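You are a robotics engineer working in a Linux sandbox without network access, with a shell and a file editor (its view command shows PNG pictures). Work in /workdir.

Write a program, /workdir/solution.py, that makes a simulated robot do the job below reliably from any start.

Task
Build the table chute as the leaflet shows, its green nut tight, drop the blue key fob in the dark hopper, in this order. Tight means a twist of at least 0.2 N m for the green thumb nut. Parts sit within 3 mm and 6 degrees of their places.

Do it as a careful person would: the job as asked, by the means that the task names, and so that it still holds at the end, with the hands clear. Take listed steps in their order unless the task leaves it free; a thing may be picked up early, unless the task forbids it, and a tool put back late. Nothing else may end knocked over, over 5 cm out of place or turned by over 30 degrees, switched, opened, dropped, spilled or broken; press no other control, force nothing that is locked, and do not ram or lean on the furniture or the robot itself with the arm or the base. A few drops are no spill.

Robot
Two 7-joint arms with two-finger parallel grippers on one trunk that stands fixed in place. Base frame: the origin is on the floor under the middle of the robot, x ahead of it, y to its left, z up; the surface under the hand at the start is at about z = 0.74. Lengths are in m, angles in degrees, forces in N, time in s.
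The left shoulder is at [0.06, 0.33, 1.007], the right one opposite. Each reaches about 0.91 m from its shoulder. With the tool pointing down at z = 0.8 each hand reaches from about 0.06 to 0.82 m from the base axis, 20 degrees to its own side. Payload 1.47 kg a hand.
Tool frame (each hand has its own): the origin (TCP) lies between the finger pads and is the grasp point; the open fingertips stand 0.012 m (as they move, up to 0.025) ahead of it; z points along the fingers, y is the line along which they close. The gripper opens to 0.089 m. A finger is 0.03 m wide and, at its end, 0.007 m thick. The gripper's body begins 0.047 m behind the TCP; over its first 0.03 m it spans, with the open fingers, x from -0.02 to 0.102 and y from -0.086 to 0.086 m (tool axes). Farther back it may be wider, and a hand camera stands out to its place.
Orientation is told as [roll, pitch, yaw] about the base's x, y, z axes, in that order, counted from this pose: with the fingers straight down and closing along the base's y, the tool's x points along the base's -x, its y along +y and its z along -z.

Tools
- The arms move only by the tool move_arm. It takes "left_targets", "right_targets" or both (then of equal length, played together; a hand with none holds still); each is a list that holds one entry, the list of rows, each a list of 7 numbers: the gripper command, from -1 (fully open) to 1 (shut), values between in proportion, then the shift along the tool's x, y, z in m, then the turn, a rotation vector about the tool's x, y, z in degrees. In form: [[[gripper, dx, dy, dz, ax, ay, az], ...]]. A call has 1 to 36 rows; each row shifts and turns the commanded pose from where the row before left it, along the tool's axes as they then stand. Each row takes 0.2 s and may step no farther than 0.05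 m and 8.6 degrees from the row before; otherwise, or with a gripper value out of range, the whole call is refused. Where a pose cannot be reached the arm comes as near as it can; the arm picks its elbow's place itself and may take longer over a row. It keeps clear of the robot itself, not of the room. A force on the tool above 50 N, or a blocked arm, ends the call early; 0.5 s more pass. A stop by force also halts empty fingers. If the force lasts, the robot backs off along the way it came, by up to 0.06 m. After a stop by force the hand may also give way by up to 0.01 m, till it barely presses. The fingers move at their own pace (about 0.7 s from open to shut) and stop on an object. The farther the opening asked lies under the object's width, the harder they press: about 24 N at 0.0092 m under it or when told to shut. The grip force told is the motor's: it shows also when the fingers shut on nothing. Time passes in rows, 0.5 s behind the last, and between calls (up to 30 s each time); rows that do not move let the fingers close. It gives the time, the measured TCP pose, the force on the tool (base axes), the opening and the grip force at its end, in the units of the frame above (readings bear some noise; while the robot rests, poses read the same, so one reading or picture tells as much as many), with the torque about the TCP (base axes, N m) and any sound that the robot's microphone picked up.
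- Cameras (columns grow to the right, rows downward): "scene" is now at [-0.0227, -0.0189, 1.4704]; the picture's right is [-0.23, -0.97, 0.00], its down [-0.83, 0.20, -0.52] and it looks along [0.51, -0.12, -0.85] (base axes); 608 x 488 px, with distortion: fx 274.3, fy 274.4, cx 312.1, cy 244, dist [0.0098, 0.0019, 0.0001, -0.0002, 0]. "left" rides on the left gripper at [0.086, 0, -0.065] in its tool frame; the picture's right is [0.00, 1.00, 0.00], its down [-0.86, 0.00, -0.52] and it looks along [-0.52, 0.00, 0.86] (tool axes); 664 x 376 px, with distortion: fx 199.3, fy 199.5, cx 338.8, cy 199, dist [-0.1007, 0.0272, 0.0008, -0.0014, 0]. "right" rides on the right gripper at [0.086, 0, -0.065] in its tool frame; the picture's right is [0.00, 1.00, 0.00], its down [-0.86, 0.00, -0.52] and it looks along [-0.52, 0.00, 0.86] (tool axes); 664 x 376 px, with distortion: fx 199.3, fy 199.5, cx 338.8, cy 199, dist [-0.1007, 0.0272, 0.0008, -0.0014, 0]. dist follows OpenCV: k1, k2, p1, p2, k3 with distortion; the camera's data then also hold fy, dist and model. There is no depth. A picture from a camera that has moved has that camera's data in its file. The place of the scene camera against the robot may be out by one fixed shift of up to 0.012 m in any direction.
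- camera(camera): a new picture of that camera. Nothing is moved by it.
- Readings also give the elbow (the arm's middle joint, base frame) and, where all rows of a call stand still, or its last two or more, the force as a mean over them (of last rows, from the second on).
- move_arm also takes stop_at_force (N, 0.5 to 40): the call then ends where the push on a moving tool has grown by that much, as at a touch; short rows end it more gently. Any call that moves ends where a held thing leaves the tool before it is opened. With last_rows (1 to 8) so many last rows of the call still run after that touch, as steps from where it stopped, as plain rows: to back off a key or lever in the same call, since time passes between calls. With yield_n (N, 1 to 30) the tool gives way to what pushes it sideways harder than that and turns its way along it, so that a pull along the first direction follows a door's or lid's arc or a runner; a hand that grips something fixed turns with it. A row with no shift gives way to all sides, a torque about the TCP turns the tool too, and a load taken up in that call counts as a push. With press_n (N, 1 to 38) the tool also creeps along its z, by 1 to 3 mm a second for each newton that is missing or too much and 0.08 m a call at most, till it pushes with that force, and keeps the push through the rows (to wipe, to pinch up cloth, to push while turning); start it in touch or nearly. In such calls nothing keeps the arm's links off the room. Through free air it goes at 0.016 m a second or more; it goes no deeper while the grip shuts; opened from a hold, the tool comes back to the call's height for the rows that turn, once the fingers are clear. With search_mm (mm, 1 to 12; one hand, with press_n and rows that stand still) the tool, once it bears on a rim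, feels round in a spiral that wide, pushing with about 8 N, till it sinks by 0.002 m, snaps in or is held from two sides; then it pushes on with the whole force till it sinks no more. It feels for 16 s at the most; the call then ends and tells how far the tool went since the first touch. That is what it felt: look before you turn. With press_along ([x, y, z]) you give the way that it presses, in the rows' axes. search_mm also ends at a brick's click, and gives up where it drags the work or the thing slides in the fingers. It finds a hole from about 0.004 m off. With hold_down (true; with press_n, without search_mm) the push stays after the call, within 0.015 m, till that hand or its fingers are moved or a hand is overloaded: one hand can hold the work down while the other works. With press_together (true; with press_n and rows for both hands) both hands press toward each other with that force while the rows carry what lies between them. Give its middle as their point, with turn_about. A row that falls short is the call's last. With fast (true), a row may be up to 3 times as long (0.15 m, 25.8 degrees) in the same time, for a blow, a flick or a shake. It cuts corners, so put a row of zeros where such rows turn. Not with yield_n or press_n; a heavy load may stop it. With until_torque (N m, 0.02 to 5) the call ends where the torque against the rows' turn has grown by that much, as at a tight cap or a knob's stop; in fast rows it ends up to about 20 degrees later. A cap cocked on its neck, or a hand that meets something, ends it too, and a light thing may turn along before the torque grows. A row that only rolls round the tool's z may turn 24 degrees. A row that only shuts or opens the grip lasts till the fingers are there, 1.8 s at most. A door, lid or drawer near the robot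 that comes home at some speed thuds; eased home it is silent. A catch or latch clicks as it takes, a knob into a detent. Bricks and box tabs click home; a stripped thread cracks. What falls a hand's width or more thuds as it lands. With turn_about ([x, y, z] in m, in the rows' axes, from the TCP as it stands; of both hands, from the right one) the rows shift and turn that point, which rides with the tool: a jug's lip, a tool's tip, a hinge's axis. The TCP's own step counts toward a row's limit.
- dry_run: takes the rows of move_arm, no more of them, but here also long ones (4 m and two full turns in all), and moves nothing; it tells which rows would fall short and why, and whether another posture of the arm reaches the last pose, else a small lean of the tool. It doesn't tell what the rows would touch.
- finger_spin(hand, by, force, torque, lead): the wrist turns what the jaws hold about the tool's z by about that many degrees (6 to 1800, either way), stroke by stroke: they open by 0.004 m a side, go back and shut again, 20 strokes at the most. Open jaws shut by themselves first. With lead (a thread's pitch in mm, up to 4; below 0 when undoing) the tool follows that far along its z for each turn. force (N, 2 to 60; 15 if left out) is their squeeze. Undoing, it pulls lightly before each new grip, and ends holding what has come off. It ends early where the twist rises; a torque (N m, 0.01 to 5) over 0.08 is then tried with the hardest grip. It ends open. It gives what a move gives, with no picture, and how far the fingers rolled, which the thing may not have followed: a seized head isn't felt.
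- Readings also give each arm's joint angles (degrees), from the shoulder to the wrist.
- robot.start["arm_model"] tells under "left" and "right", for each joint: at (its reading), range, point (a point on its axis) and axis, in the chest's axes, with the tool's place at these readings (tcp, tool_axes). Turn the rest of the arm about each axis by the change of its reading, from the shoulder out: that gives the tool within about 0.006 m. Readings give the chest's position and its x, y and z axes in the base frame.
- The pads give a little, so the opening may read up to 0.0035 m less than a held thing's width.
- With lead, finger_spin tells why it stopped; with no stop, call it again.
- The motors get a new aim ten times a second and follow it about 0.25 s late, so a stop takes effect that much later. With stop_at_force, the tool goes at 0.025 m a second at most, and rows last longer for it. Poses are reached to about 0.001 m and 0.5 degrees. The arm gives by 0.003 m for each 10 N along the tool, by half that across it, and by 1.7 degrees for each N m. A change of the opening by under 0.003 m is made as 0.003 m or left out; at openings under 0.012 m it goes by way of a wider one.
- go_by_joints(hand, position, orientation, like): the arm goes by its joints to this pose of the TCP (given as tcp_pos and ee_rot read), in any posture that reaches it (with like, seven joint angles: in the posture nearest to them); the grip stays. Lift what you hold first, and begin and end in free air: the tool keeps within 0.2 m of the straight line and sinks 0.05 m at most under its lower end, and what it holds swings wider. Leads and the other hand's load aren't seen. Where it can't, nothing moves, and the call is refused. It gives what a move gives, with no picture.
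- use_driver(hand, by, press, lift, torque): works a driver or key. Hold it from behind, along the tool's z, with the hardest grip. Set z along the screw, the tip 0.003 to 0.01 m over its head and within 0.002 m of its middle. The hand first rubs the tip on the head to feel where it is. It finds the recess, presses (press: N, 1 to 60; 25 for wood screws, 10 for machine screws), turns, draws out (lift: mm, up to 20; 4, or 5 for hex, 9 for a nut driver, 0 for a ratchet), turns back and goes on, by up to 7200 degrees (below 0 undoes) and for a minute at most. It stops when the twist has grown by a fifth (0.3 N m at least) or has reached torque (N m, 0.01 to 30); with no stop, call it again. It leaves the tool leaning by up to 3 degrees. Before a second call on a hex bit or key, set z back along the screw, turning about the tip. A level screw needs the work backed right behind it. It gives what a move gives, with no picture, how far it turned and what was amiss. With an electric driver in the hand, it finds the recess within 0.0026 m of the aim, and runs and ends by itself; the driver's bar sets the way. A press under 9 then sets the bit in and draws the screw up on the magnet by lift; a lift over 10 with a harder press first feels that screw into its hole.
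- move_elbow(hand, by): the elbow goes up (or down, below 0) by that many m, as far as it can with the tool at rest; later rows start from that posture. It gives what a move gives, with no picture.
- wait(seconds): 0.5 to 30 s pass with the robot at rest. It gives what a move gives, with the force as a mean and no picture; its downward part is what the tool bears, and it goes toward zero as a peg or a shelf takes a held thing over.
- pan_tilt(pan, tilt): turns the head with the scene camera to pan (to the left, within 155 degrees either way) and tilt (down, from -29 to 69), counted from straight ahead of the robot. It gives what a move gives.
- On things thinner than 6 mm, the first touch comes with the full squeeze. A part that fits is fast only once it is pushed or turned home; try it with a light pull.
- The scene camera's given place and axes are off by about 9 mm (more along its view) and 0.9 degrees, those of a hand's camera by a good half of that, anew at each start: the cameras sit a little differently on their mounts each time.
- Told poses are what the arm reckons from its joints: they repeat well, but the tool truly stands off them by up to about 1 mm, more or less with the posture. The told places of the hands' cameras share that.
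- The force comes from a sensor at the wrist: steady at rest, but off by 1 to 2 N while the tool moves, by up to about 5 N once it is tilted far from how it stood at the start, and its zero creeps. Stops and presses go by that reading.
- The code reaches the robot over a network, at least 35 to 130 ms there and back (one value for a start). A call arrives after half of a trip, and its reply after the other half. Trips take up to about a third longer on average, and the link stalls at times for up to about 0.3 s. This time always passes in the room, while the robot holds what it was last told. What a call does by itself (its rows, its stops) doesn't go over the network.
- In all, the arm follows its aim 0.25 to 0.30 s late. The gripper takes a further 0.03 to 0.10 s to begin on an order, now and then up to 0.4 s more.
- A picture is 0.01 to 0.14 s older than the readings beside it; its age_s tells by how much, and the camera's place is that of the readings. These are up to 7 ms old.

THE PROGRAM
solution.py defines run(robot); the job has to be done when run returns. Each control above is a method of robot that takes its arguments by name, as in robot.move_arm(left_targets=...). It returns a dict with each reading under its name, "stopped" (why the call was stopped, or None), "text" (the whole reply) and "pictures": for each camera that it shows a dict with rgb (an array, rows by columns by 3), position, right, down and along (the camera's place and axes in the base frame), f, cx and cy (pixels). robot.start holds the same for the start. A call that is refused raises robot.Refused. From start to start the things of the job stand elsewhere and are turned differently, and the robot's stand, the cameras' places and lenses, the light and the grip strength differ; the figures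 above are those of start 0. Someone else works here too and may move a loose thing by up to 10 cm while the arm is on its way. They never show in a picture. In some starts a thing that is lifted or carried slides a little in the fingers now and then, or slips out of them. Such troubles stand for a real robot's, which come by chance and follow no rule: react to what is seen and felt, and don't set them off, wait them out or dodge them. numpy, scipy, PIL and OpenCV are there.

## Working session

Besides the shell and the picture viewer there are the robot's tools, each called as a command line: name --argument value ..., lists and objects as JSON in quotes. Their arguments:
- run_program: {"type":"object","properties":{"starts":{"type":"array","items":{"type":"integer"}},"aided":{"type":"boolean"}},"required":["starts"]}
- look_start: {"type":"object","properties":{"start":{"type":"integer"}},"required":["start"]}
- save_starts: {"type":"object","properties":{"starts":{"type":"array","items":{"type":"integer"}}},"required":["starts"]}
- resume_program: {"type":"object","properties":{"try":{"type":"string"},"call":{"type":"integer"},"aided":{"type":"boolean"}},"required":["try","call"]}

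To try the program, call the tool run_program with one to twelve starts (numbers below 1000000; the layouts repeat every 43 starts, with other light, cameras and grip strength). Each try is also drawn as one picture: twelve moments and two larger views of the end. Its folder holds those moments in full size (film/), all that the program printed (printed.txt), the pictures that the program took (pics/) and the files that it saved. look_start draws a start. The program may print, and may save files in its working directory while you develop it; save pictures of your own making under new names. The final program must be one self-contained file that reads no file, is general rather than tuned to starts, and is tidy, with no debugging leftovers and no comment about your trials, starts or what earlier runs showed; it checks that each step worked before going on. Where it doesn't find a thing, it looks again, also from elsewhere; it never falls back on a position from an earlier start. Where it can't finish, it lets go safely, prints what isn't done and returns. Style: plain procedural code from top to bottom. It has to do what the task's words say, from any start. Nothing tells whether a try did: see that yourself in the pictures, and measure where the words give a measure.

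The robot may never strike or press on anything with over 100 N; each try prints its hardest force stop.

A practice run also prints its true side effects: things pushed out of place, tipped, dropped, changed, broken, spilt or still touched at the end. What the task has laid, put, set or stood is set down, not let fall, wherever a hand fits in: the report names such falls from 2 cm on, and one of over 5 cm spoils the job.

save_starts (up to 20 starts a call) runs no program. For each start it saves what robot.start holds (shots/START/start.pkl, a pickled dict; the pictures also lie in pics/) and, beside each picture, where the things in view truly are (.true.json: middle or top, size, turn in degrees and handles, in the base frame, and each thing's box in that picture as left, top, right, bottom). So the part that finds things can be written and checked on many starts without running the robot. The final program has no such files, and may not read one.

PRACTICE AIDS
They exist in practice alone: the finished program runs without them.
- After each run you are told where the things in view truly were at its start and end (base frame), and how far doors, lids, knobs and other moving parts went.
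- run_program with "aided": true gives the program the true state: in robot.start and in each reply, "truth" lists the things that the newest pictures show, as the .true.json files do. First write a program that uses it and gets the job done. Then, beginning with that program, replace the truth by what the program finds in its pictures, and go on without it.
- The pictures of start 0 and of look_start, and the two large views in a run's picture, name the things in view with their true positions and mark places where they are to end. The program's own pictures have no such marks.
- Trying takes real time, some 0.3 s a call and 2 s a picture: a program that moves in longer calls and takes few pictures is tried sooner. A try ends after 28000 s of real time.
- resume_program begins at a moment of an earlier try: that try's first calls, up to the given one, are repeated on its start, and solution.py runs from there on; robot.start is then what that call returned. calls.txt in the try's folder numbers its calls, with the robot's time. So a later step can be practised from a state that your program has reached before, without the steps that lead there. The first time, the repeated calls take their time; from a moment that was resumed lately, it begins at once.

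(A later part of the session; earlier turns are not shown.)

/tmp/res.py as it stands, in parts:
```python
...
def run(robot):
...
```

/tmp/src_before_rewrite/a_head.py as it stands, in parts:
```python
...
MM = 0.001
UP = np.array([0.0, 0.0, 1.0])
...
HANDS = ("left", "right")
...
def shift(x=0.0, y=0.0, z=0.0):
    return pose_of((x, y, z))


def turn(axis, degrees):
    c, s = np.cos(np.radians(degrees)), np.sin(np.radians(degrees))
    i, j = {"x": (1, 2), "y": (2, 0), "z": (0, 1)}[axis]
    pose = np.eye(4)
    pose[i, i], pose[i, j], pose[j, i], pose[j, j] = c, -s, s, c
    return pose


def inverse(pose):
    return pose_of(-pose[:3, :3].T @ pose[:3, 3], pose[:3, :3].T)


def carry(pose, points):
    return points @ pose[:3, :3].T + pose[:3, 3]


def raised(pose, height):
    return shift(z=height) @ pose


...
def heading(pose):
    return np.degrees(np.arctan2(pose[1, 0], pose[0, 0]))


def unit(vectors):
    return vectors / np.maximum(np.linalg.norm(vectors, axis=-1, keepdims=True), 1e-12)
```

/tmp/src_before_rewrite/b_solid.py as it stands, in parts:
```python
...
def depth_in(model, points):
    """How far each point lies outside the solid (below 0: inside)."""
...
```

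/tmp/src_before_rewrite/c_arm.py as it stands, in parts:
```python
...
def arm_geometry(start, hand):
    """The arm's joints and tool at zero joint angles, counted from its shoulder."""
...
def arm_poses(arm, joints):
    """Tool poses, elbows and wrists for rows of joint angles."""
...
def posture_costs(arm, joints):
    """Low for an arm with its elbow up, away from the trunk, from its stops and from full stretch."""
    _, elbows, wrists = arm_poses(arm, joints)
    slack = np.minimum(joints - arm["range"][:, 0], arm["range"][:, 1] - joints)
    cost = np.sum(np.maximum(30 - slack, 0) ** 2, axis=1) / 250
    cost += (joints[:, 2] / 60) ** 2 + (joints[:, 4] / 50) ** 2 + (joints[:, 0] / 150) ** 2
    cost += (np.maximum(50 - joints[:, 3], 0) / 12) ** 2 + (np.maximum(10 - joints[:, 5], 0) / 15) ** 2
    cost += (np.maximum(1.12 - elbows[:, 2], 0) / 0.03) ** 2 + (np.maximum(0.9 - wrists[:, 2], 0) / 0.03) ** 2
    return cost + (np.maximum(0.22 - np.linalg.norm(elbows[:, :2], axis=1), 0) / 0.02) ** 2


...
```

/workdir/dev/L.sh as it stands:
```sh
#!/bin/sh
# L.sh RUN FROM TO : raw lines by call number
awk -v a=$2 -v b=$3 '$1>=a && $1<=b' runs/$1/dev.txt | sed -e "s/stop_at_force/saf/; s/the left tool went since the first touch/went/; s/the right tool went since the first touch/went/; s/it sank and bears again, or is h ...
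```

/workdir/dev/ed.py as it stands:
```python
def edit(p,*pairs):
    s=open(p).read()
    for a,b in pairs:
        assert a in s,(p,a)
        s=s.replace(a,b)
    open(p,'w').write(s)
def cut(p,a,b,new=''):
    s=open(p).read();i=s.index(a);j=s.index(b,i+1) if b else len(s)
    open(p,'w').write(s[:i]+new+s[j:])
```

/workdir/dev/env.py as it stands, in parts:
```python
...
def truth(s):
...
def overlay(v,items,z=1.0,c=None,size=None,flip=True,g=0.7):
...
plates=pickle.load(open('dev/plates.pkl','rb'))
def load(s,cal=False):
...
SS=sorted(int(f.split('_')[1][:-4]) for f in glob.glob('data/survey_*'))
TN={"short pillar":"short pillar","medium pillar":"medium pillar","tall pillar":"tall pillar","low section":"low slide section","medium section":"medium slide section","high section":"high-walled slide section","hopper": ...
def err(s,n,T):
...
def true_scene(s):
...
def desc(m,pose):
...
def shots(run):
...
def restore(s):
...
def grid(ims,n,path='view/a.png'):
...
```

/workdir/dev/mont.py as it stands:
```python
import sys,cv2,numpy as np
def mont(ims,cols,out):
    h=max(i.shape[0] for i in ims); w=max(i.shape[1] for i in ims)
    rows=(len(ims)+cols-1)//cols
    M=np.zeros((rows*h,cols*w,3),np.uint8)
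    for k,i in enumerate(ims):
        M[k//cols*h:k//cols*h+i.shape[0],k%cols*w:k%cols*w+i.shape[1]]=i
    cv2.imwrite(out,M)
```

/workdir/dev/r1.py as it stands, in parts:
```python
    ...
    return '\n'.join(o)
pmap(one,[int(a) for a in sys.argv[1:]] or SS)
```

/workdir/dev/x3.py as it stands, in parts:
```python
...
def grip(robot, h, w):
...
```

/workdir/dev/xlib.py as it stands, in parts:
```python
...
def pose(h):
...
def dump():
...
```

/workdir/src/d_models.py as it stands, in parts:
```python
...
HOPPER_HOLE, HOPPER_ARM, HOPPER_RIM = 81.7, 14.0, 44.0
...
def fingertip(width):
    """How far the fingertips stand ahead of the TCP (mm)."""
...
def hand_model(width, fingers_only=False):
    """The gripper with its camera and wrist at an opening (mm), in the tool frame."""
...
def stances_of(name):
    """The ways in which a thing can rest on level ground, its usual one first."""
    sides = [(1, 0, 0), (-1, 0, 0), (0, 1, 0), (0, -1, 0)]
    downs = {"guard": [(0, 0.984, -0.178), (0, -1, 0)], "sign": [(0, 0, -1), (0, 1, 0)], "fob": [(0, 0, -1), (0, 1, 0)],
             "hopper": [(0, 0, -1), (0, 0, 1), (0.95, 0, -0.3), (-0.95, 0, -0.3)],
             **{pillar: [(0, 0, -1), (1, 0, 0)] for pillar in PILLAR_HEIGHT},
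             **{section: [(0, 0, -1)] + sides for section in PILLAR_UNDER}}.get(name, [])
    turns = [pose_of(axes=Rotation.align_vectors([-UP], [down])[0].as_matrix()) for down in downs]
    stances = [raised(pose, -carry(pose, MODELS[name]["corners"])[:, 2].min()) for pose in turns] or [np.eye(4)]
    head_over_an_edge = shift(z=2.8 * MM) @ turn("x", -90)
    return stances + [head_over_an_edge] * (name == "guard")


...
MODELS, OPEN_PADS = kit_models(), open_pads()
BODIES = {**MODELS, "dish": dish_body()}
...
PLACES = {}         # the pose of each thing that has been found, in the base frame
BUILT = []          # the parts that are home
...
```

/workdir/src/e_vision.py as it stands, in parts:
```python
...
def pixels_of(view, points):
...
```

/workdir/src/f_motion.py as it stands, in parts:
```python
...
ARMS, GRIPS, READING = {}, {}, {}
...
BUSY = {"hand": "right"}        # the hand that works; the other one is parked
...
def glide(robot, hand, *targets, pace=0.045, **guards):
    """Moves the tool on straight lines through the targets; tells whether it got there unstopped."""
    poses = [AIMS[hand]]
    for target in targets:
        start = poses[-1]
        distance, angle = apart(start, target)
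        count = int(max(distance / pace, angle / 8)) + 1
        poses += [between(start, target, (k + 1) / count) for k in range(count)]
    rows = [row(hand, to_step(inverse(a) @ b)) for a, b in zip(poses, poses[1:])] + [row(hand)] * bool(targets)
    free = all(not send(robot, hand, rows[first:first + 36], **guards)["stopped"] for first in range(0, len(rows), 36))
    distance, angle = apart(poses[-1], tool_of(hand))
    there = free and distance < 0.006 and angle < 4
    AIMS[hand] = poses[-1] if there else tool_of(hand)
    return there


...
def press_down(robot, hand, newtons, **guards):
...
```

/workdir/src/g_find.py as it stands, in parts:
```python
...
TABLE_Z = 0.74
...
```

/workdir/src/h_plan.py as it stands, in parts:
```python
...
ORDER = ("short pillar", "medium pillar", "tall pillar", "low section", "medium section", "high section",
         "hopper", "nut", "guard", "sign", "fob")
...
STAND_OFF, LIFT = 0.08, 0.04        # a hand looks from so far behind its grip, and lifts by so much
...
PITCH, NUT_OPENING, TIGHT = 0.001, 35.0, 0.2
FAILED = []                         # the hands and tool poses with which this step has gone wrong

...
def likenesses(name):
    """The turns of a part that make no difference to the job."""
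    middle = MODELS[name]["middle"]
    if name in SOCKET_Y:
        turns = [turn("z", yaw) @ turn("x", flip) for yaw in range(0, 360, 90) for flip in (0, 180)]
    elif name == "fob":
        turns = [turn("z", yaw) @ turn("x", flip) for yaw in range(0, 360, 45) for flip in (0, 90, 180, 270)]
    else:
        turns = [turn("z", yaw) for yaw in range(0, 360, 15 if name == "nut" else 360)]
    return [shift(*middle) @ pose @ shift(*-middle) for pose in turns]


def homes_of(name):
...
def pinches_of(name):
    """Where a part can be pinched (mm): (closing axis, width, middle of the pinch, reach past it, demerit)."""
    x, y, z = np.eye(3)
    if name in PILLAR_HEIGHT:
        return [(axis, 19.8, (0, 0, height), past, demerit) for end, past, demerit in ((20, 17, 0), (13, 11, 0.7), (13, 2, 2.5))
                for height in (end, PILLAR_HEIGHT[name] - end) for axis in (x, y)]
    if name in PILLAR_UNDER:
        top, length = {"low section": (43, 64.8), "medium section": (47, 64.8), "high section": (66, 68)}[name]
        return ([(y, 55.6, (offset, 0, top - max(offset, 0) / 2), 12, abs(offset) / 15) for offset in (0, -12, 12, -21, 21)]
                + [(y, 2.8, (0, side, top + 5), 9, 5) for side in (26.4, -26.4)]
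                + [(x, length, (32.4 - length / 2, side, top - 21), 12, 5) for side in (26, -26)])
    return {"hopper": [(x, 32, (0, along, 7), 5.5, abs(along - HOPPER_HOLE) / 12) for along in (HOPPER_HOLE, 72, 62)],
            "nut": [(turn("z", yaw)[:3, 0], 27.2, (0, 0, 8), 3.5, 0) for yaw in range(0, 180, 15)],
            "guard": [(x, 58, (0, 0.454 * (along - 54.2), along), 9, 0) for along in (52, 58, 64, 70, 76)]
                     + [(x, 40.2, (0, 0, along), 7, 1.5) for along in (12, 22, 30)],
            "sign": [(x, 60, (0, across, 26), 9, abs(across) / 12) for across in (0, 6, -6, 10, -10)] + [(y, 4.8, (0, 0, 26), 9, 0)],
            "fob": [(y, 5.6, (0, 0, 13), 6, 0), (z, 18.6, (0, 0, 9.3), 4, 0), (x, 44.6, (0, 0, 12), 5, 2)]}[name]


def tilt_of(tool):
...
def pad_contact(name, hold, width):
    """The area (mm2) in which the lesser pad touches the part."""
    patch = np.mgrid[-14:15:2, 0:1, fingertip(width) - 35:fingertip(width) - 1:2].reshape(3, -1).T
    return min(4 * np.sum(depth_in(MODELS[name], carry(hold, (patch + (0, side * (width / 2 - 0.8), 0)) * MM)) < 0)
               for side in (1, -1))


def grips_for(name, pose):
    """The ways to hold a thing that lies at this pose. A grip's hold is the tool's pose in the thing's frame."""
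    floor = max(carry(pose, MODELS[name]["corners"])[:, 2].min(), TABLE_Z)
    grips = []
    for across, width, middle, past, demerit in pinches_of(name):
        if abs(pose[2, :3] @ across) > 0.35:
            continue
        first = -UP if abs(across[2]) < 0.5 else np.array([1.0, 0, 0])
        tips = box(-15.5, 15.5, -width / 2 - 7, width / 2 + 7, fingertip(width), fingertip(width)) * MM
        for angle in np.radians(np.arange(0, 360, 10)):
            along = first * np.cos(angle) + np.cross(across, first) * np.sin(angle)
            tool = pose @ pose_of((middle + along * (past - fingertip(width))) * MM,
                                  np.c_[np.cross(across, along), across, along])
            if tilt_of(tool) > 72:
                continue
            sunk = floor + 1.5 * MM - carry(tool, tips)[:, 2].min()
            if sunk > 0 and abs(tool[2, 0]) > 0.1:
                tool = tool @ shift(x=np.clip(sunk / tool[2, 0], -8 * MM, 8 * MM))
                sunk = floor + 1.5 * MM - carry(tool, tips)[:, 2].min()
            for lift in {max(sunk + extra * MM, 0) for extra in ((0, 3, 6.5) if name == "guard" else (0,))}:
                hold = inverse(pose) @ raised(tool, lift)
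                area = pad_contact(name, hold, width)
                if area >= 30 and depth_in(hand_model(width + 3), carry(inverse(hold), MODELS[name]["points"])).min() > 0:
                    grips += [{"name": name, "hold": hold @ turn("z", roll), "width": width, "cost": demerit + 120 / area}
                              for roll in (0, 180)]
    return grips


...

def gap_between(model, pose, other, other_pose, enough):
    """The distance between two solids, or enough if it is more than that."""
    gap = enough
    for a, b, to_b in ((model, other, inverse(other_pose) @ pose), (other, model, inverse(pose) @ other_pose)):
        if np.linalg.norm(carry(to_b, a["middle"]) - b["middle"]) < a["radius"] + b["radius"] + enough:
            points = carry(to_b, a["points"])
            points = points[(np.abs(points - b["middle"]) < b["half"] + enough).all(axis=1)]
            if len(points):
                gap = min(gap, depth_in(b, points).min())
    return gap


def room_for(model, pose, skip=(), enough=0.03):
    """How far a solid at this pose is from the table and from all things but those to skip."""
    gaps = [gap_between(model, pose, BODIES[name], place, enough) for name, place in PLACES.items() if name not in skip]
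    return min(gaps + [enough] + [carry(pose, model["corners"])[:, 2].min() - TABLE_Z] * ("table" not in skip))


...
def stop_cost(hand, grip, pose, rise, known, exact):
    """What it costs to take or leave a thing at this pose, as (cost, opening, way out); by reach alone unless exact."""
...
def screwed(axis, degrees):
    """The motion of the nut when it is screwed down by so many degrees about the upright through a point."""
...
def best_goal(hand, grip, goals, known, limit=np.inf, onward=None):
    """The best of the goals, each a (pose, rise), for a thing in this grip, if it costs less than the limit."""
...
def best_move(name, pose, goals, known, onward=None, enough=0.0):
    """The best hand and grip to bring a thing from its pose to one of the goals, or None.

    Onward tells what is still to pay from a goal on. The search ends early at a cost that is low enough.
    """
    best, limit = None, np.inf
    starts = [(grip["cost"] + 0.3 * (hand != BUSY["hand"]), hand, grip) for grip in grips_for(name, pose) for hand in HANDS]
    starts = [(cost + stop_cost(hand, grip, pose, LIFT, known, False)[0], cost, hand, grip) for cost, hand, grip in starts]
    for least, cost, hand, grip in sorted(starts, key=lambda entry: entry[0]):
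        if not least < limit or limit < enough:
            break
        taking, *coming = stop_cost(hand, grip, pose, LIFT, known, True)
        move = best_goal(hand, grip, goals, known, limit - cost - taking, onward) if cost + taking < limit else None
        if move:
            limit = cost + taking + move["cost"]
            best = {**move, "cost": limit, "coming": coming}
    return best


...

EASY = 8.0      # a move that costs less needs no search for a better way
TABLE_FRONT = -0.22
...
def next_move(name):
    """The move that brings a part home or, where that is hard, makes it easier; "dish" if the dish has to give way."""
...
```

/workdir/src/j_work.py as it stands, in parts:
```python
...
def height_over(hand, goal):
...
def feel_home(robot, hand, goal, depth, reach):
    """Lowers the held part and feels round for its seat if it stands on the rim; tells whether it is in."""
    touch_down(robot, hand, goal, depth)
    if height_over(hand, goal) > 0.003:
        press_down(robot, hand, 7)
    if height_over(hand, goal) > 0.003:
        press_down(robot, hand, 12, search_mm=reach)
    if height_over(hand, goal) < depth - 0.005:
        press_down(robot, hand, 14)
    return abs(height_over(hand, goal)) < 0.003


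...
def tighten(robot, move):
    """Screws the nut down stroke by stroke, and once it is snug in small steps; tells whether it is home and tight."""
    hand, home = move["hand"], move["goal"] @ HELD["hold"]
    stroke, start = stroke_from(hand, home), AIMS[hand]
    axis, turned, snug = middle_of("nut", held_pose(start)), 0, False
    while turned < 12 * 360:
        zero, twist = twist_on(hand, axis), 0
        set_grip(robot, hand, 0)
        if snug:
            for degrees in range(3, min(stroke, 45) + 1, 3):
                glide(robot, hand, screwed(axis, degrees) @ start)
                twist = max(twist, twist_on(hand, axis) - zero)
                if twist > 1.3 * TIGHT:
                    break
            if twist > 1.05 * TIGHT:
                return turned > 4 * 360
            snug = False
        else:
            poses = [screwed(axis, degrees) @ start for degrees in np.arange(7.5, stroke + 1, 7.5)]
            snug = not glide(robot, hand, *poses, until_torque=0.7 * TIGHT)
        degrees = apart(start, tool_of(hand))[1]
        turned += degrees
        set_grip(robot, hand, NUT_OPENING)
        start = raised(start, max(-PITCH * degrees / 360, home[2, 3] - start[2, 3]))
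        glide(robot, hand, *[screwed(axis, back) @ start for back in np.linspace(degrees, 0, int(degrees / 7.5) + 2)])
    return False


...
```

```bash
cd /workdir; cat > /tmp/e1.py <<'EOF'
import sys;sys.path.insert(0,'dev')
from ed import *
edit('src/j_work.py',
('''    if height_over(hand, goal) < depth - 0.005:
        press_down(robot, hand, 14)
    return abs(height_over(hand, goal)) < 0.003
''','''    if height_over(hand, goal) < depth - 0.005:
        press_down(robot, hand, 14)
    return abs(height_over(hand, goal)) < min(depth - 0.005, 0.008)
'''),
('''            poses = [screwed(axis, degrees) @ start for degrees in np.arange(7.5, stroke + 1, 7.5)]
            snug = not glide(robot, hand, *poses, until_torque=0.7 * TIGHT)
''','''            poses = [screwed(axis, degrees) @ start for degrees in range(15, stroke + 1, 15)]
            snug = not glide(robot, hand, *poses, until_torque=0.7 * TIGHT, fast=0 < turned < 6.5 * 360)
'''),
('''np.linspace(degrees, 0, int(degrees / 7.5) + 2)])''','''np.linspace(degrees, 0, int(degrees / 15) + 2)[1:]], fast=True)'''))
edit('src/f_motion.py',
('''        count = int(max(distance / pace, angle / 8)) + 1''','''        count = int(max(distance / pace, angle / (16 if guards.get("fast") else 8))) + 1'''))
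edit('src/h_plan.py',
('''range(0, 360, 15 if name == "nut" else 360)]''','''range(0, 360, {"nut": 15, "sign": 180}.get(name, 360))]'''))
edit('src/c_arm.py',
('''    """Low for an arm with its elbow up, away from the trunk, from its stops and from full stretch."""
    _, elbows, wrists = arm_poses(arm, joints)
''','''    """Low for an arm with its elbow up, away from the trunk, the other shoulder, its stops and from full stretch."""
    tools, elbows, wrists = arm_poses(arm, joints)
    to_shoulder = np.linalg.norm(tools[0, :3] @ (0.06, 0, -0.1, 1) - arm["shoulder"] * (1, -1, 1))
'''),
('''    return cost + (np.maximum(0.22 - np.linalg.norm(elbows[:, :2], axis=1), 0) / 0.02) ** 2
''','''    cost += (np.maximum(0.22 - np.linalg.norm(elbows[:, :2], axis=1), 0) / 0.02) ** 2
    return cost + (max(0.27 - to_shoulder, 0) / 0.015) ** 2
'''))
EOF
python3 /tmp/e1.py
cat > /tmp/q.py <<'EOF'
exec(open('dev/env.py').read())
S=pickle.load(open('runs/016_start1/shots.pkl','rb'))
st=pickle.load(open('shots/1/start.pkl','rb'))
for h in HANDS: ARMS[h]=arm_geometry(st,h)
s=[x for x in S if x['call']==659][0]
print(s['reading']['right_elbow'],s['reading']['right_joint angles'],s['reading']['left_elbow'])
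print(arm_poses(ARMS['right'],s['reading']['right_joint angles'])[2])
for S_ in range(43):
    T=truth(S_);print(S_,[n for n in TN if TN[n] not in T and TN[n]+'T' not in T],[k for k in T if k.rstrip('T') not in TN.values()])
true_scene(0);T=truth(0)
for n in TN:
    if TN[n] in T: print(n,err(0,n,PLACES[n]),T[TN[n]]['tilt'],T[TN[n]].get('size'))
EOF
python3 /tmp/q.py; grep -h "other arm" runs/016_start1/dev.txt | cut -c1-500
```

```text
[-0.0328, -0.268, 1.283] [-36.5, -32.1, -6.6, 119.1, -3.4, 92.9, 77.5] [0.1618, 0.153, 1.2241]
[[ 0.214 -0.5    1.377]]
0 ['pillar board', 'leaflet'] []
1 ['pillar board', 'leaflet'] []
2 ['dish', 'pillar board', 'leaflet'] []
3 ['pillar board', 'leaflet'] []
4 [] []
5 ['pillar board', 'leaflet'] []
6 ['pillar board', 'leaflet'] []
7 ['leaflet'] []
8 ['pillar board', 'leaflet'] []
9 ['dish', 'print board', 'pillar board', 'leaflet'] []
10 ['pillar board', 'leaflet'] []
11 ['pillar board', 'leaflet'] []
12 ['dish', 'pillar board', 'leaflet'] []
13 ['print board', 'pillar board', 'leaflet'] []
14 ['dish', 'pillar board', 'leaflet'] []
15 ['pillar board', 'leaflet'] []
16 ['pillar board', 'leaflet'] []
17 ['pillar board', 'leaflet'] []
18 ['pillar board', 'leaflet'] []
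19 ['pillar board', 'leaflet'] []
20 ['pillar board', 'leaflet'] []
21 ['dish', 'print board', 'pillar board', 'leaflet'] []
22 ['pillar board', 'leaflet'] []
23 ['dish', 'print board', 'pillar board', 'leaflet'] []
24 ['nut', 'print board', 'leaflet'] []
25 ['pillar board', 'leaflet'] []
26 ['leaflet'] []
27 ['pillar board', 'leaflet'] []
28 ['print board', 'pillar board', 'leaflet'] []
29 ['dish', 'pillar board', 'leaflet'] []
30 ['dish', 'print board', 'pillar board', 'leaflet'] []
31 ['dish', 'pillar board', 'leaflet'] []
32 ['dish', 'print board', 'pillar board', 'leaflet'] []
33 ['print board', 'pillar board', 'leaflet'] []
34 ['print board', 'pillar board', 'leaflet'] []
35 ['pillar board', 'leaflet'] []
36 ['print board', 'pillar board', 'leaflet'] []
37 ['pillar board', 'leaflet'] []
38 ['dish', 'pillar board', 'leaflet'] []
39 ['print board', 'pillar board', 'leaflet'] []
40 ['pillar board', 'leaflet'] []
41 ['pillar board', 'leaflet'] []
42 ['dish', 'print board', 'pillar board', 'leaflet'] []
short pillar 0,0,0 177 0 [0.02, 0.02, 0.066]
medium pillar 0,1,0 -3 0 [0.02, 0.02, 0.102]
tall pillar -1,-1,1 -1 0 [0.02, 0.02, 0.145]
low section 1,-1,0 0 0 [0.065, 0.056, 0.068]
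medium section 0,-1,1 0 0 [0.065, 0.056, 0.075]
high section 0,1,0 0 0 [0.068, 0.056, 0.083]
hopper 2,0,0 0 0 [0.083, 0.14, 0.044]
nut 2,0,0 72 0 [0.027, 0.027, 0.014]
guard 1,-1,-1 179 81 [0.058, 0.024, 0.09]
sign 2,0,0 0 0 [0.06, 0.005, 0.034]
fob 1,0,0 0 90 [0.044, 0.019, 0.006]
dish -6,-2,21 90 0 [0.152, 0.148, 0.049]
print board 2,-1,0 0 0 [0.22, 0.072, 0.022]
 656 1168.2    .move_arm l 10   [ 273.6 -224.3 1022.2] F [-0.2  0.   0.2]  w79.9   {'left hand out of reach, approached as far as the arm can': 'row 6 (row 6: the arm would meet the other arm; short by 0.004 m and 0.0 degrees)'}
```

```bash
cd /workdir; cat > /tmp/q.py <<'EOF'
exec(open('dev/env.py').read())
print(type(plates),list(plates.items())[:2] if isinstance(plates,dict) else plates[:2])
for s in SS:
    true_scene(s);P=inverse(PLACES['plate']);T=truth(s);t=T[TN['guard']]
    print(s,(P@PLACES['leaflet'])[:2,3],round(heading(P@PLACES['leaflet'])),'dish',(P@PLACES['dish'])[:3,3],'guard',t['yaw'],t['tilt'],t['centre'][2],round(heading(PLACES['guard'])),PLACES['guard'][2,:3], 'pb',round(heading(PLACES['pillar board'])),T[TN['tall pillar']]['yaw'],PLACES['plate'][:2,3]-np.array(plates[s])[:2,3] if np.shape(plates[s])==(4,4) else plates[s])
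for s in range(43):
    T=truth(s);t=T[TN['guard']];print(s,t['tilt'],t['centre'][2],T[TN['dish']]['centre'][2] if TN['dish'] in T else None,[ (n,T[TN[n]]['tilt']) for n in ORDER if TN[n] in T and n not in('guard','fob') and T[TN[n]]['tilt']],end='; ')
EOF
python3 /tmp/q.py
```

```text
<class 'dict'> [(0, array([ 0.44 , -0.266])), (1, array([ 0.49 , -0.066]))]
0 [ 0.306 -0.082] 2 dish [-0.004 -0.004  0.005] guard 165.0 81 0.745 -15 [-0.028 -0.991  0.131] pb -105 -105.0 [ 0.44  -0.266]
4 [0.298 0.042] -9 dish [-0.002  0.002  0.004] guard 97.0 81 0.745 -83 [ 0.009 -0.991  0.134] pb -90 -90.0 [ 0.44  -0.166]
7 [ 0.291 -0.088] -2 dish [-0.156  0.08  -0.004] guard 127.0 81 0.745 -53 [ 0.018 -0.989  0.143] pb -92 -92.0 [ 0.44  -0.466]
9 [ 0.296 -0.141] 6 dish [-0.134  0.171  0.002] guard -89.0 77 0.748 91 [-0.043 -0.977  0.21 ] pb -98 -98.0 [ 0.64  -0.216]
11 [ 0.305 -0.089] -12 dish [-0.134  0.195  0.001] guard -60.0 77 0.748 119 [-0.012 -0.968  0.251] pb -88 -88.0 [ 0.49  -0.066]
14 [ 0.314 -0.067] 3 dish [0.001 0.004 0.004] guard -143.0 81 0.745 37 [ 0.01  -0.989  0.15 ] pb -103 -103.0 [ 0.64  -0.066]
17 [ 0.323 -0.008] 9 dish [-0.146  0.145 -0.001] guard -125.0 79 0.752 55 [-0.12  -0.975  0.185] pb -103 -103.0 [ 0.59  -0.166]
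22 [ 0.331 -0.047] -2 dish [0.    0.003 0.004] guard -92.0 98 0.737 88 [-0.004 -0.992 -0.126] pb -68 -67.0 [ 0.54  -0.216]
23 [0.317 0.034] 1 dish [ 0.001 -0.001  0.001] guard 4.0 81 0.753 -176 [ 0.054 -0.994  0.096] pb -98 -98.0 [ 0.54  -0.166]
30 [ 0.333 -0.023] 4 dish [-0.131  0.114 -0.002] guard 13.0 81 0.745 -167 [ 0.037 -0.99   0.136] pb -78 -78.0 [ 0.59  -0.116]
32 [ 0.259 -0.062] 6 dish [-0.001  0.002  0.005] guard 152.0 81 0.745 -28 [-0.02  -0.989  0.144] pb -58 -58.0 [ 0.64  -0.166]
38 [0.275 0.079] -11 dish [-0.002  0.003  0.004] guard 145.0 81 0.753 -35 [-0.065 -0.993  0.102] pb -102 -102.0 [ 0.59  -0.116]
0 81 0.745 0.772 []; 1 76 0.749 0.772 []; 2 81 0.745 None []; 3 76 0.749 0.772 []; 4 81 0.745 0.772 []; 5 81 0.745 0.769 []; 6 81 0.745 0.772 []; 7 81 0.745 0.764 []; 8 76 0.749 0.772 []; 9 77 0.748 None []; 10 77 0.748 0.772 []; 11 77 0.748 0.769 [('short pillar', 90)]; 12 81 0.745 None []; 13 81 0.745 0.769 []; 14 81 0.745 None []; 15 81 0.745 0.769 []; 16 81 0.745 0.769 []; 17 79 0.752 0.768 []; 18 81 0.745 0.764 []; 19 81 0.745 0.772 []; 20 77 0.748 0.772 []; 21 81 0.745 None []; 22 98 0.737 0.772 []; 23 81 0.753 None []; 24 90 0.752 0.772 []; 25 77 0.748 0.769 []; 26 81 0.745 0.772 []; 27 78 0.748 0.772 []; 28 81 0.745 0.769 []; 29 81 0.745 None []; 30 81 0.745 None []; 31 81 0.745 None []; 32 81 0.745 None []; 33 81 0.745 0.772 []; 34 81 0.745 0.769 []; 35 89 0.756 0.772 []; 36 81 0.745 0.772 []; 37 81 0.745 0.772 []; 38 81 0.753 None []; 39 81 0.745 0.772 []; 40 81 0.745 0.772 []; 41 81 0.745 0.772 []; 42 81 0.745 None []; 
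```

```bash
cd /workdir; cat > dev/mk_true.py <<'EOF'
exec(open('dev/env.py').read())
for s in range(43):
    T=truth(s);P={}
    old=pickle.load(open(f'data/pl_{s}.pkl','rb')) if s in SS else {}
    P['plate']=shift(*plates[s],TABLE_Z);P['leaflet']=old.get('leaflet',P['plate']@shift(0.3,-0.04))
    for n in ORDER+('dish',):
        t=T.get(TN[n])
        if t is None:
            if n in old: P[n]=old[n]
            elif n=='dish': P[n]=raised(P['plate'],0.008)
            else: print(s,'no',n);P[n]=shift(0.35,0.3,TABLE_Z)
            continue
        R=turn('z',t['yaw'])
        if n=='guard': R=turn('z',t['yaw']+180)@turn('x',-t['tilt'])
        elif n!='fob' and t['tilt']>45: R=R@turn('y',90)
        m=MODELS[n]['middle'] if n!='dish' else np.array([0,0,0.0247])
        P[n]=shift(*t['centre'])@R@shift(*-m)
        low=carry(P[n],BODIES[n]['corners'])[:,2].min()
        if low<TABLE_Z and s!=22: P[n]=raised(P[n],TABLE_Z-low)
    P['print board']=P['sign']@shift(-0.0678,0,-0.006)
    d=P['medium pillar'][:3,3]-P['tall pillar'][:3,3]
    P['pillar board']=shift(*P['medium pillar'][:2,3],TABLE_Z)@turn('z',np.degrees(np.arctan2(d[1],d[0])))
    if old: P={**P,**old}
    print(s,'%.0f'%(np.linalg.norm(d)*1000),(carry(inverse(P['print board']),P['fob'][:3,3])*1000).round(),'short',(carry(inverse(P['plate']),P['short pillar'][:3,3])*1000).round(),end=' | ')
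    pickle.dump(P,open(f'data/pl_{s}.pkl','wb'))
EOF
python3 dev/mk_true.py
cat > /tmp/q.py <<'EOF'
exec(open('dev/env.py').read())
import cProfile,pstats
true_scene(1);BUILT[:]=ORDER[:8]
for n in BUILT: PLACES[n]=homes_of(n)[0]
def f():
    for n in ('guard','sign'):
        t=time.time();m=next_move(n);print(n,desc(m,PLACES[m['name']]),time.time()-t);PLACES[n]=homes_of(n)[0];BUILT.append(n)
cProfile.run('f()','/tmp/p');pstats.Stats('/tmp/p').sort_stats('cumtime').print_stats(22)
EOF
python3 /tmp/q.py | cut -c1-150
```

```text
0 60 [-75.   0.   6.] short [200. 236.  -0.] | 1 60 [-75.  -1.   5.] short [-95. 407.   0.] | 2 60 [-75.  -0.   5.] short [223. 458.   0.] | 3 60 [-75.  -1.   5.] short [-62. 283.   0.] | 4 60 [-75.   0.   6.] short [ 13. 129.   8.] | 5 61 [-75.  -1.   5.] short [154. 521.   0.] | 6 60 [-75.   0.   5.] short [142. 257.   0.] | 7 60 [-76.   0.   6.] short [ 70. 250.   8.] | 8 60 [-75.   1.   5.] short [159. 156.   0.] | 9 60 [-75.   0.   6.] short [-142.  499.    0.] | 10 60 [-75.  -1.   5.] short [263. 465.   0.] | 11 60 [-75.   1.   6.] short [230. 497.  10.] | 12 60 [-75.  -1.   5.] short [-178.  230.    0.] | 13 60 [-75.  -2.   5.] short [-64. 529.   0.] | 14 60 [-75.  -0.   6.] short [266. 383.   0.] | 15 60 [-75.   1.   5.] short [-29. 187.   8.] | 16 60 [-75.  -2.   5.] short [ 60. 331.   0.] | 17 59 [-74.   0.   6.] short [-176.  309.   -0.] | 18 60 [-76.  -1.   5.] short [ 95. 102.   0.] | 19 60 [-76.  -1.   5.] short [ 48. 298.   0.] | 20 60 [-75.  -1.   5.] short [-74. 333.   0.] | 21 59 [-75.   1.   5.] short [ 35. 381.   0.] | 22 61 [-75.   0.   6.] short [-38. 432.   0.] | 23 61 [-76.   0.   6.] short [180. 136.  -0.] | 24 no nut
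24 59 [-75.   1.   5.] short [282. 424.   0.] | 25 60 [-75.   0.   5.] short [ 22. 300.   0.] | 26 60 [-76.   0.   5.] short [176. 192.   0.] | 27 60 [-75.  -1.   5.] short [-168.  461.    0.] | 28 61 [-76.  -0.   5.] short [251. 542.   0.] | 29 59 [-74.  -0.   5.] short [-192.  484.    0.] | 30 60 [-75.   0.   6.] short [-181.  398.    0.] | 31 59 [-75.   0.   5.] short [-168.  352.    0.] | 32 60 [-75.  -0.   6.] short [ -6. 202.   8.] | 33 61 [-76.   1.   5.] short [-93. 178.   0.] | 34 60 [-75.  -0.   5.] short [-146.  330.    0.] | 35 60 [-76.  -1.   5.] short [172. 301.   0.] | 36 60 [-75.  -1.   5.] short [170. 502.   0.] | 37 60 [-76.   1.   5.] short [163. 290.   0.] | 38 60 [-75.  -0.   6.] short [-105.  344.   -0.] | 39 59 [-75.  -2.   5.] short [121. 166.   0.] | 40 60 [-75.  -2.   5.] short [ 49. 561.   0.] | 41 60 [-76.   0.   5.] short [ 66. 387.   0.] | 42 60 [-75.   1.   5.] short [-164.  154.    0.] | guard r c8.5 w58 tilt 6/70 cam 141/-90 open 65/78 127.25952935218811
sign r c5.1 w60 tilt 20/20 cam -2/180 open 80/80 7.606525659561157
Sat Dec 26 00:53:13 2026    /tmp/p

         72953445 function calls (72875499 primitive calls) in 134.866 seconds

   Ordered by: cumulative time
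   List reduced from 210 to 22 due to restriction <22>

   ncalls  tottime  percall  cumtime  percall filename:lineno(function)
        1    0.000    0.000  134.866  134.866 {built-in method builtins.exec}
        1    0.000    0.000  134.866  134.866 <string>:1(<module>)
        1    0.003    0.003  134.866  134.866 /tmp/q.py:5(f)
        2    0.000    0.000  134.863   67.432 /workdir/src/h_plan.py:365(next_move)
     18/4    0.072    0.004  134.838   33.710 /workdir/src/h_plan.py:236(best_move)
       17    0.004    0.000  134.010    7.883 /workdir/src/h_plan.py:267(move_home)
    23913    0.333    0.000  132.122    0.006 /workdir/src/h_plan.py:178(stop_cost)
 4243/378    0.022    0.000  104.015    0.275 /workdir/src/h_plan.py:220(best_goal)
        1    0.000    0.000  101.897  101.897 /workdir/src/h_plan.py:299(move_by_table)
       14    0.000    0.000  101.045    7.218 /workdir/src/h_plan.py:303(onward)
     7484    0.270    0.000   84.196    0.011 /workdir/src/h_plan.py:150(crowding)
    56055    0.578    0.000   75.245    0.001 /workdir/src/h_plan.py:122(room_for)
   837304   17.713    0.000   74.212    0.000 /workdir/src/h_plan.py:110(gap_between)
    71631    0.557    0.000   51.433    0.001 /workdir/src/c_arm.py:79(best_posture)
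    32686    0.269    0.000   46.958    0.001 /workdir/src/h_plan.py:141(reach_cost)
    71631   14.866    0.000   34.058    0.000 /workdir/src/c_arm.py:41(all_postures)
329084/255017    0.137    0.000   23.213    0.000 {built-in method builtins.min}
    22850    0.120    0.000   22.451    0.001 /workdir/src/h_plan.py:160(<genexpr>)
     7484    0.076    0.000   19.834    0.003 /workdir/src/h_plan.py:172(ways_back)
   327430    5.012    0.000   19.511    0.000 /workdir/src/b_solid.py:50(depth_in)
    70569    3.702    0.000   16.368    0.000 /workdir/src/c_arm.py:66(posture_costs)
  1877659   14.552    0.000   14.552    0.000 {method 'reduce' of 'numpy.ufunc' objects}
```

```bash
cd /workdir; cat > /tmp/e1.py <<'EOF'
import sys;sys.path.insert(0,'dev')
from ed import *
p='src/h_plan.py'
cut(p,'def gap_between','def room_for','''def gap_between(model, pose, other, other_pose, enough):
    """The distance between two solids, or enough if it is more than that."""
    gap, to_other = enough, inverse(other_pose) @ pose
    for a, b, to_b in ((other, model, inverse(to_other)), (model, other, to_other)):
        if (np.abs(carry(to_b, a["middle"]) - b["middle"]) > b["half"] + np.abs(to_b[:3, :3]) @ a["half"] + enough).any():
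            break
        points = carry(to_b, a["points"])
        points = points[(np.abs(points - b["middle"]) < b["half"] + enough).all(axis=1)]
        if len(points):
            gap = min(gap, depth_in(b, points).min())
    return gap


''')
edit(p,
('''    starts = [(grip["cost"] + 0.3 * (hand != BUSY["hand"]), hand, grip) for grip in grips_for(name, pose) for hand in HANDS]
''','''    grips = [grip for grip in grips_for(name, pose) if any(tilt_of(goal @ grip["hold"]) <= MOST_TILT for goal, _ in goals)]
    starts = [(grip["cost"] + 0.3 * (hand != BUSY["hand"]), hand, grip) for grip in grips for hand in HANDS]
'''),
('''        taking, *coming = stop_cost(hand, grip, pose, LIFT, known, True)
''','''        if len(goals) == 1 and not best_goal(hand, grip, goals, known, limit - least):
            continue
        taking, *coming = stop_cost(hand, grip, pose, LIFT, known, True)
'''),
('tilt_of(tool) > 72','tilt_of(tool) > MOST_TILT'),
('''FAILED = [] ''','''MOST_TILT = 72                      # how far (degrees) the fingers may point away from straight down
FAILED = [] '''),
('EASY = 8.0 ','EASY = 10.0'),
('''        if abs(pose[2, :3] @ across) > 0.35:''','''        if abs(pose[2, :3] @ across) > 0.75:'''),
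('''    patch = np.mgrid[-14:15:2, 0:1, fingertip(width) - 35:fingertip(width) - 1:2].reshape(3, -1).T
    return min(4 * np.sum(''','''    patch = np.mgrid[-15:16, 0:1, fingertip(width) - 34.5:fingertip(width)].reshape(3, -1).T
    return min(np.sum('''),
('''            sunk = floor + 1.5 * MM - carry(tool, tips)[:, 2].min()''','''            sunk = floor + 1.2 * MM - carry(tool, tips)[:, 2].min()'''),
('''                if area >= 30 and depth_in(hand_model(width + 3), carry(inverse(hold), MODELS[name]["points"])).min() > 0:
                    grips += [{"name": name, "hold": hold @ turn("z", roll), "width": width, "cost": demerit + 120 / area}
                              for roll in (0, 180)]
''','''                if area >= 12:
                    grips += [{"name": name, "hold": hold @ turn("z", roll), "width": width, "cost": demerit + 15 / area ** 0.5 - 0.4}
                              for roll in (0, 180)
                              if gap_between(MODELS[name], np.eye(4), hand_model(width + 3), hold @ turn("z", roll), MM) > 0]
'''),
('''                + [(y, 2.8, (0, side, top + 5), 9, 5) for side in (26.4, -26.4)]
                + [(x, length, (32.4 - length / 2, side, top - 21), 12, 5) for side in (26, -26)])
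    return {"hopper": [(x, 32, (0, along, 7), 5.5, abs(along - HOPPER_HOLE) / 12) for along in (HOPPER_HOLE, 72, 62)],
''','''                + [(y, 55.6, (offset, 0, 18), 12, 2) for offset in (16, -16)]
                + [(y, 2.8, (0, side, top + 5), 9, 5) for side in (26.4, -26.4)]
                + [(x, length, (32.4 - length / 2, side, 22), 12, 4) for side in (20, -20)])
    funnel = [turn("z", yaw)[:3, :3] for yaw in (0, 180, 270)]
    return {"hopper": [(x, 32, (0, along, 7), 5.5, abs(along - HOPPER_HOLE) / 12) for along in (HOPPER_HOLE, 72, 62)]
                      + [(side @ (0.907, 0, -0.421), 3.3, side @ (35.9, 0, 36), 8, 8) for side in funnel],
'''),
('''        first = -UP if abs(across[2]) < 0.5 else np.array([1.0, 0, 0])
''','''        first = unit(across[2] * across - UP) if abs(across[2]) < 0.5 else np.array([1.0, 0, 0])
'''),
)
edit('src/d_models.py',
('''"fob": [(0, 0, -1), (0, 1, 0)],
''','''"fob": [(0, 0, -1), (0, 1, 0)],
             "nut": [(0, 0, -1), (1, 0, 0)],'''),
('''             "hopper": [(0, 0, -1), (0, 0, 1), (0.95''',''' "hopper": [(0, 0, -1), (0, 0, 1), (0.95'''))
EOF
python3 /tmp/e1.py; python3 /tmp/q.py | cut -c1-150 | head -24
```

```text
guard r c8.4 w58 tilt 6/70 cam 141/-90 open 65/78 8.140798568725586
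sign r c4.2 w60 tilt 20/20 cam -2/180 open 80/80 7.012940883636475
Sat Dec 26 00:53:54 2026    /tmp/p

         8409423 function calls (8402868 primitive calls) in 15.154 seconds

   Ordered by: cumulative time
   List reduced from 199 to 22 due to restriction <22>

   ncalls  tottime  percall  cumtime  percall filename:lineno(function)
        1    0.000    0.000   15.154   15.154 {built-in method builtins.exec}
        1    0.000    0.000   15.154   15.154 <string>:1(<module>)
        1    0.000    0.000   15.154   15.154 /tmp/q.py:5(f)
        2    0.000    0.000   15.153    7.577 /workdir/src/h_plan.py:374(next_move)
        2    0.000    0.000   15.153    7.576 /workdir/src/h_plan.py:276(move_home)
        2    0.006    0.003   15.152    7.576 /workdir/src/h_plan.py:242(best_move)
     2588    0.036    0.000   14.582    0.006 /workdir/src/h_plan.py:184(stop_cost)
      817    0.038    0.000    9.023    0.011 /workdir/src/h_plan.py:156(crowding)
   112082    1.727    0.000    7.483    0.000 /workdir/src/h_plan.py:115(gap_between)
     7418    0.072    0.000    7.465    0.001 /workdir/src/h_plan.py:128(room_for)
      660    0.005    0.000    6.987    0.011 /workdir/src/h_plan.py:226(best_goal)
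     8555    0.063    0.000    5.940    0.001 /workdir/src/c_arm.py:79(best_posture)
     4011    0.031    0.000    5.456    0.001 /workdir/src/h_plan.py:147(reach_cost)
     8555    1.698    0.000    3.973    0.000 /workdir/src/c_arm.py:41(all_postures)
```

```bash
cd /workdir; sed -i 's/^pmap(one,\[int(a) for a in sys.argv\[1:\]\] or SS)/if __name__=="__main__" and "r1" in sys.argv[0]: pmap(one,[int(a) for a in sys.argv[1:]] or range(43))/; s/if m\[.cost.\]>3.5 or t>5 or/if m["cost"]>7 or t>20 or/' dev/r1.py; time python3 dev/r1.py > /tmp/r1.txt 2>&1; cat /tmp/r1.txt
```

```text
Still running in the background as job /tmp/bash_jobs.1000/7f8b0b599ee4 (pid 6074).
```

```bash
cd /workdir; dev/L.sh 016_start1 738 756 170 | grep -E "look|=" ; cat > /tmp/q.py <<'EOF'
exec(open('dev/env.py').read())
S=shots('016_start1');ims=[]
cs=[c for c in S if c>739]
for c in cs:
    v=restore(S[c]);p=pixels_of(v,np.array([[0.351,0.060,0.743]]))[0];ims.append(overlay(v,[],4,p,(300,260),g=1))
print([t for t in S[cs[0]]['truth'] if 'sign' in t['name']])
S=shots('016_start3')
for c in [c for c in S if 192<c<206]:
    v=restore(S[c]);p=pixels_of(v,np.array([[0.658,0.123,0.787]]))[0];ims.append(overlay(v,[],2,p,(300,260)))
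grid(ims,4)
EOF
python3 /tmp/q.py
```

```text
 739 1382.3 = put lost 
 741 1386.6 = park True 
 744 1390.7 .look left 
 746 1393.4 .look left 
 750 1399.5 .look left 
 752 1402.2 .look left 
 752 1402.2 = follow True print board[ 0.1 0.3 -0. 0. 0. -0. ] sup 0.79 
 752 1402.2 = find_again True cpu2
 752 1402.2 = search_for True cpu2
 752 1402.2 = in_the_way None cpu3
 752 1402.2 = next_move None cpu4
 755 1414.0 = park True 
[{'name': 'green sign', 'centre': [0.351, 0.06, 0.742], 'size': [0.06, 0.005, 0.034], 'yaw': 143.0, 'tilt': 90, 'foot_top_z': [0.74, 0.745]}]
```

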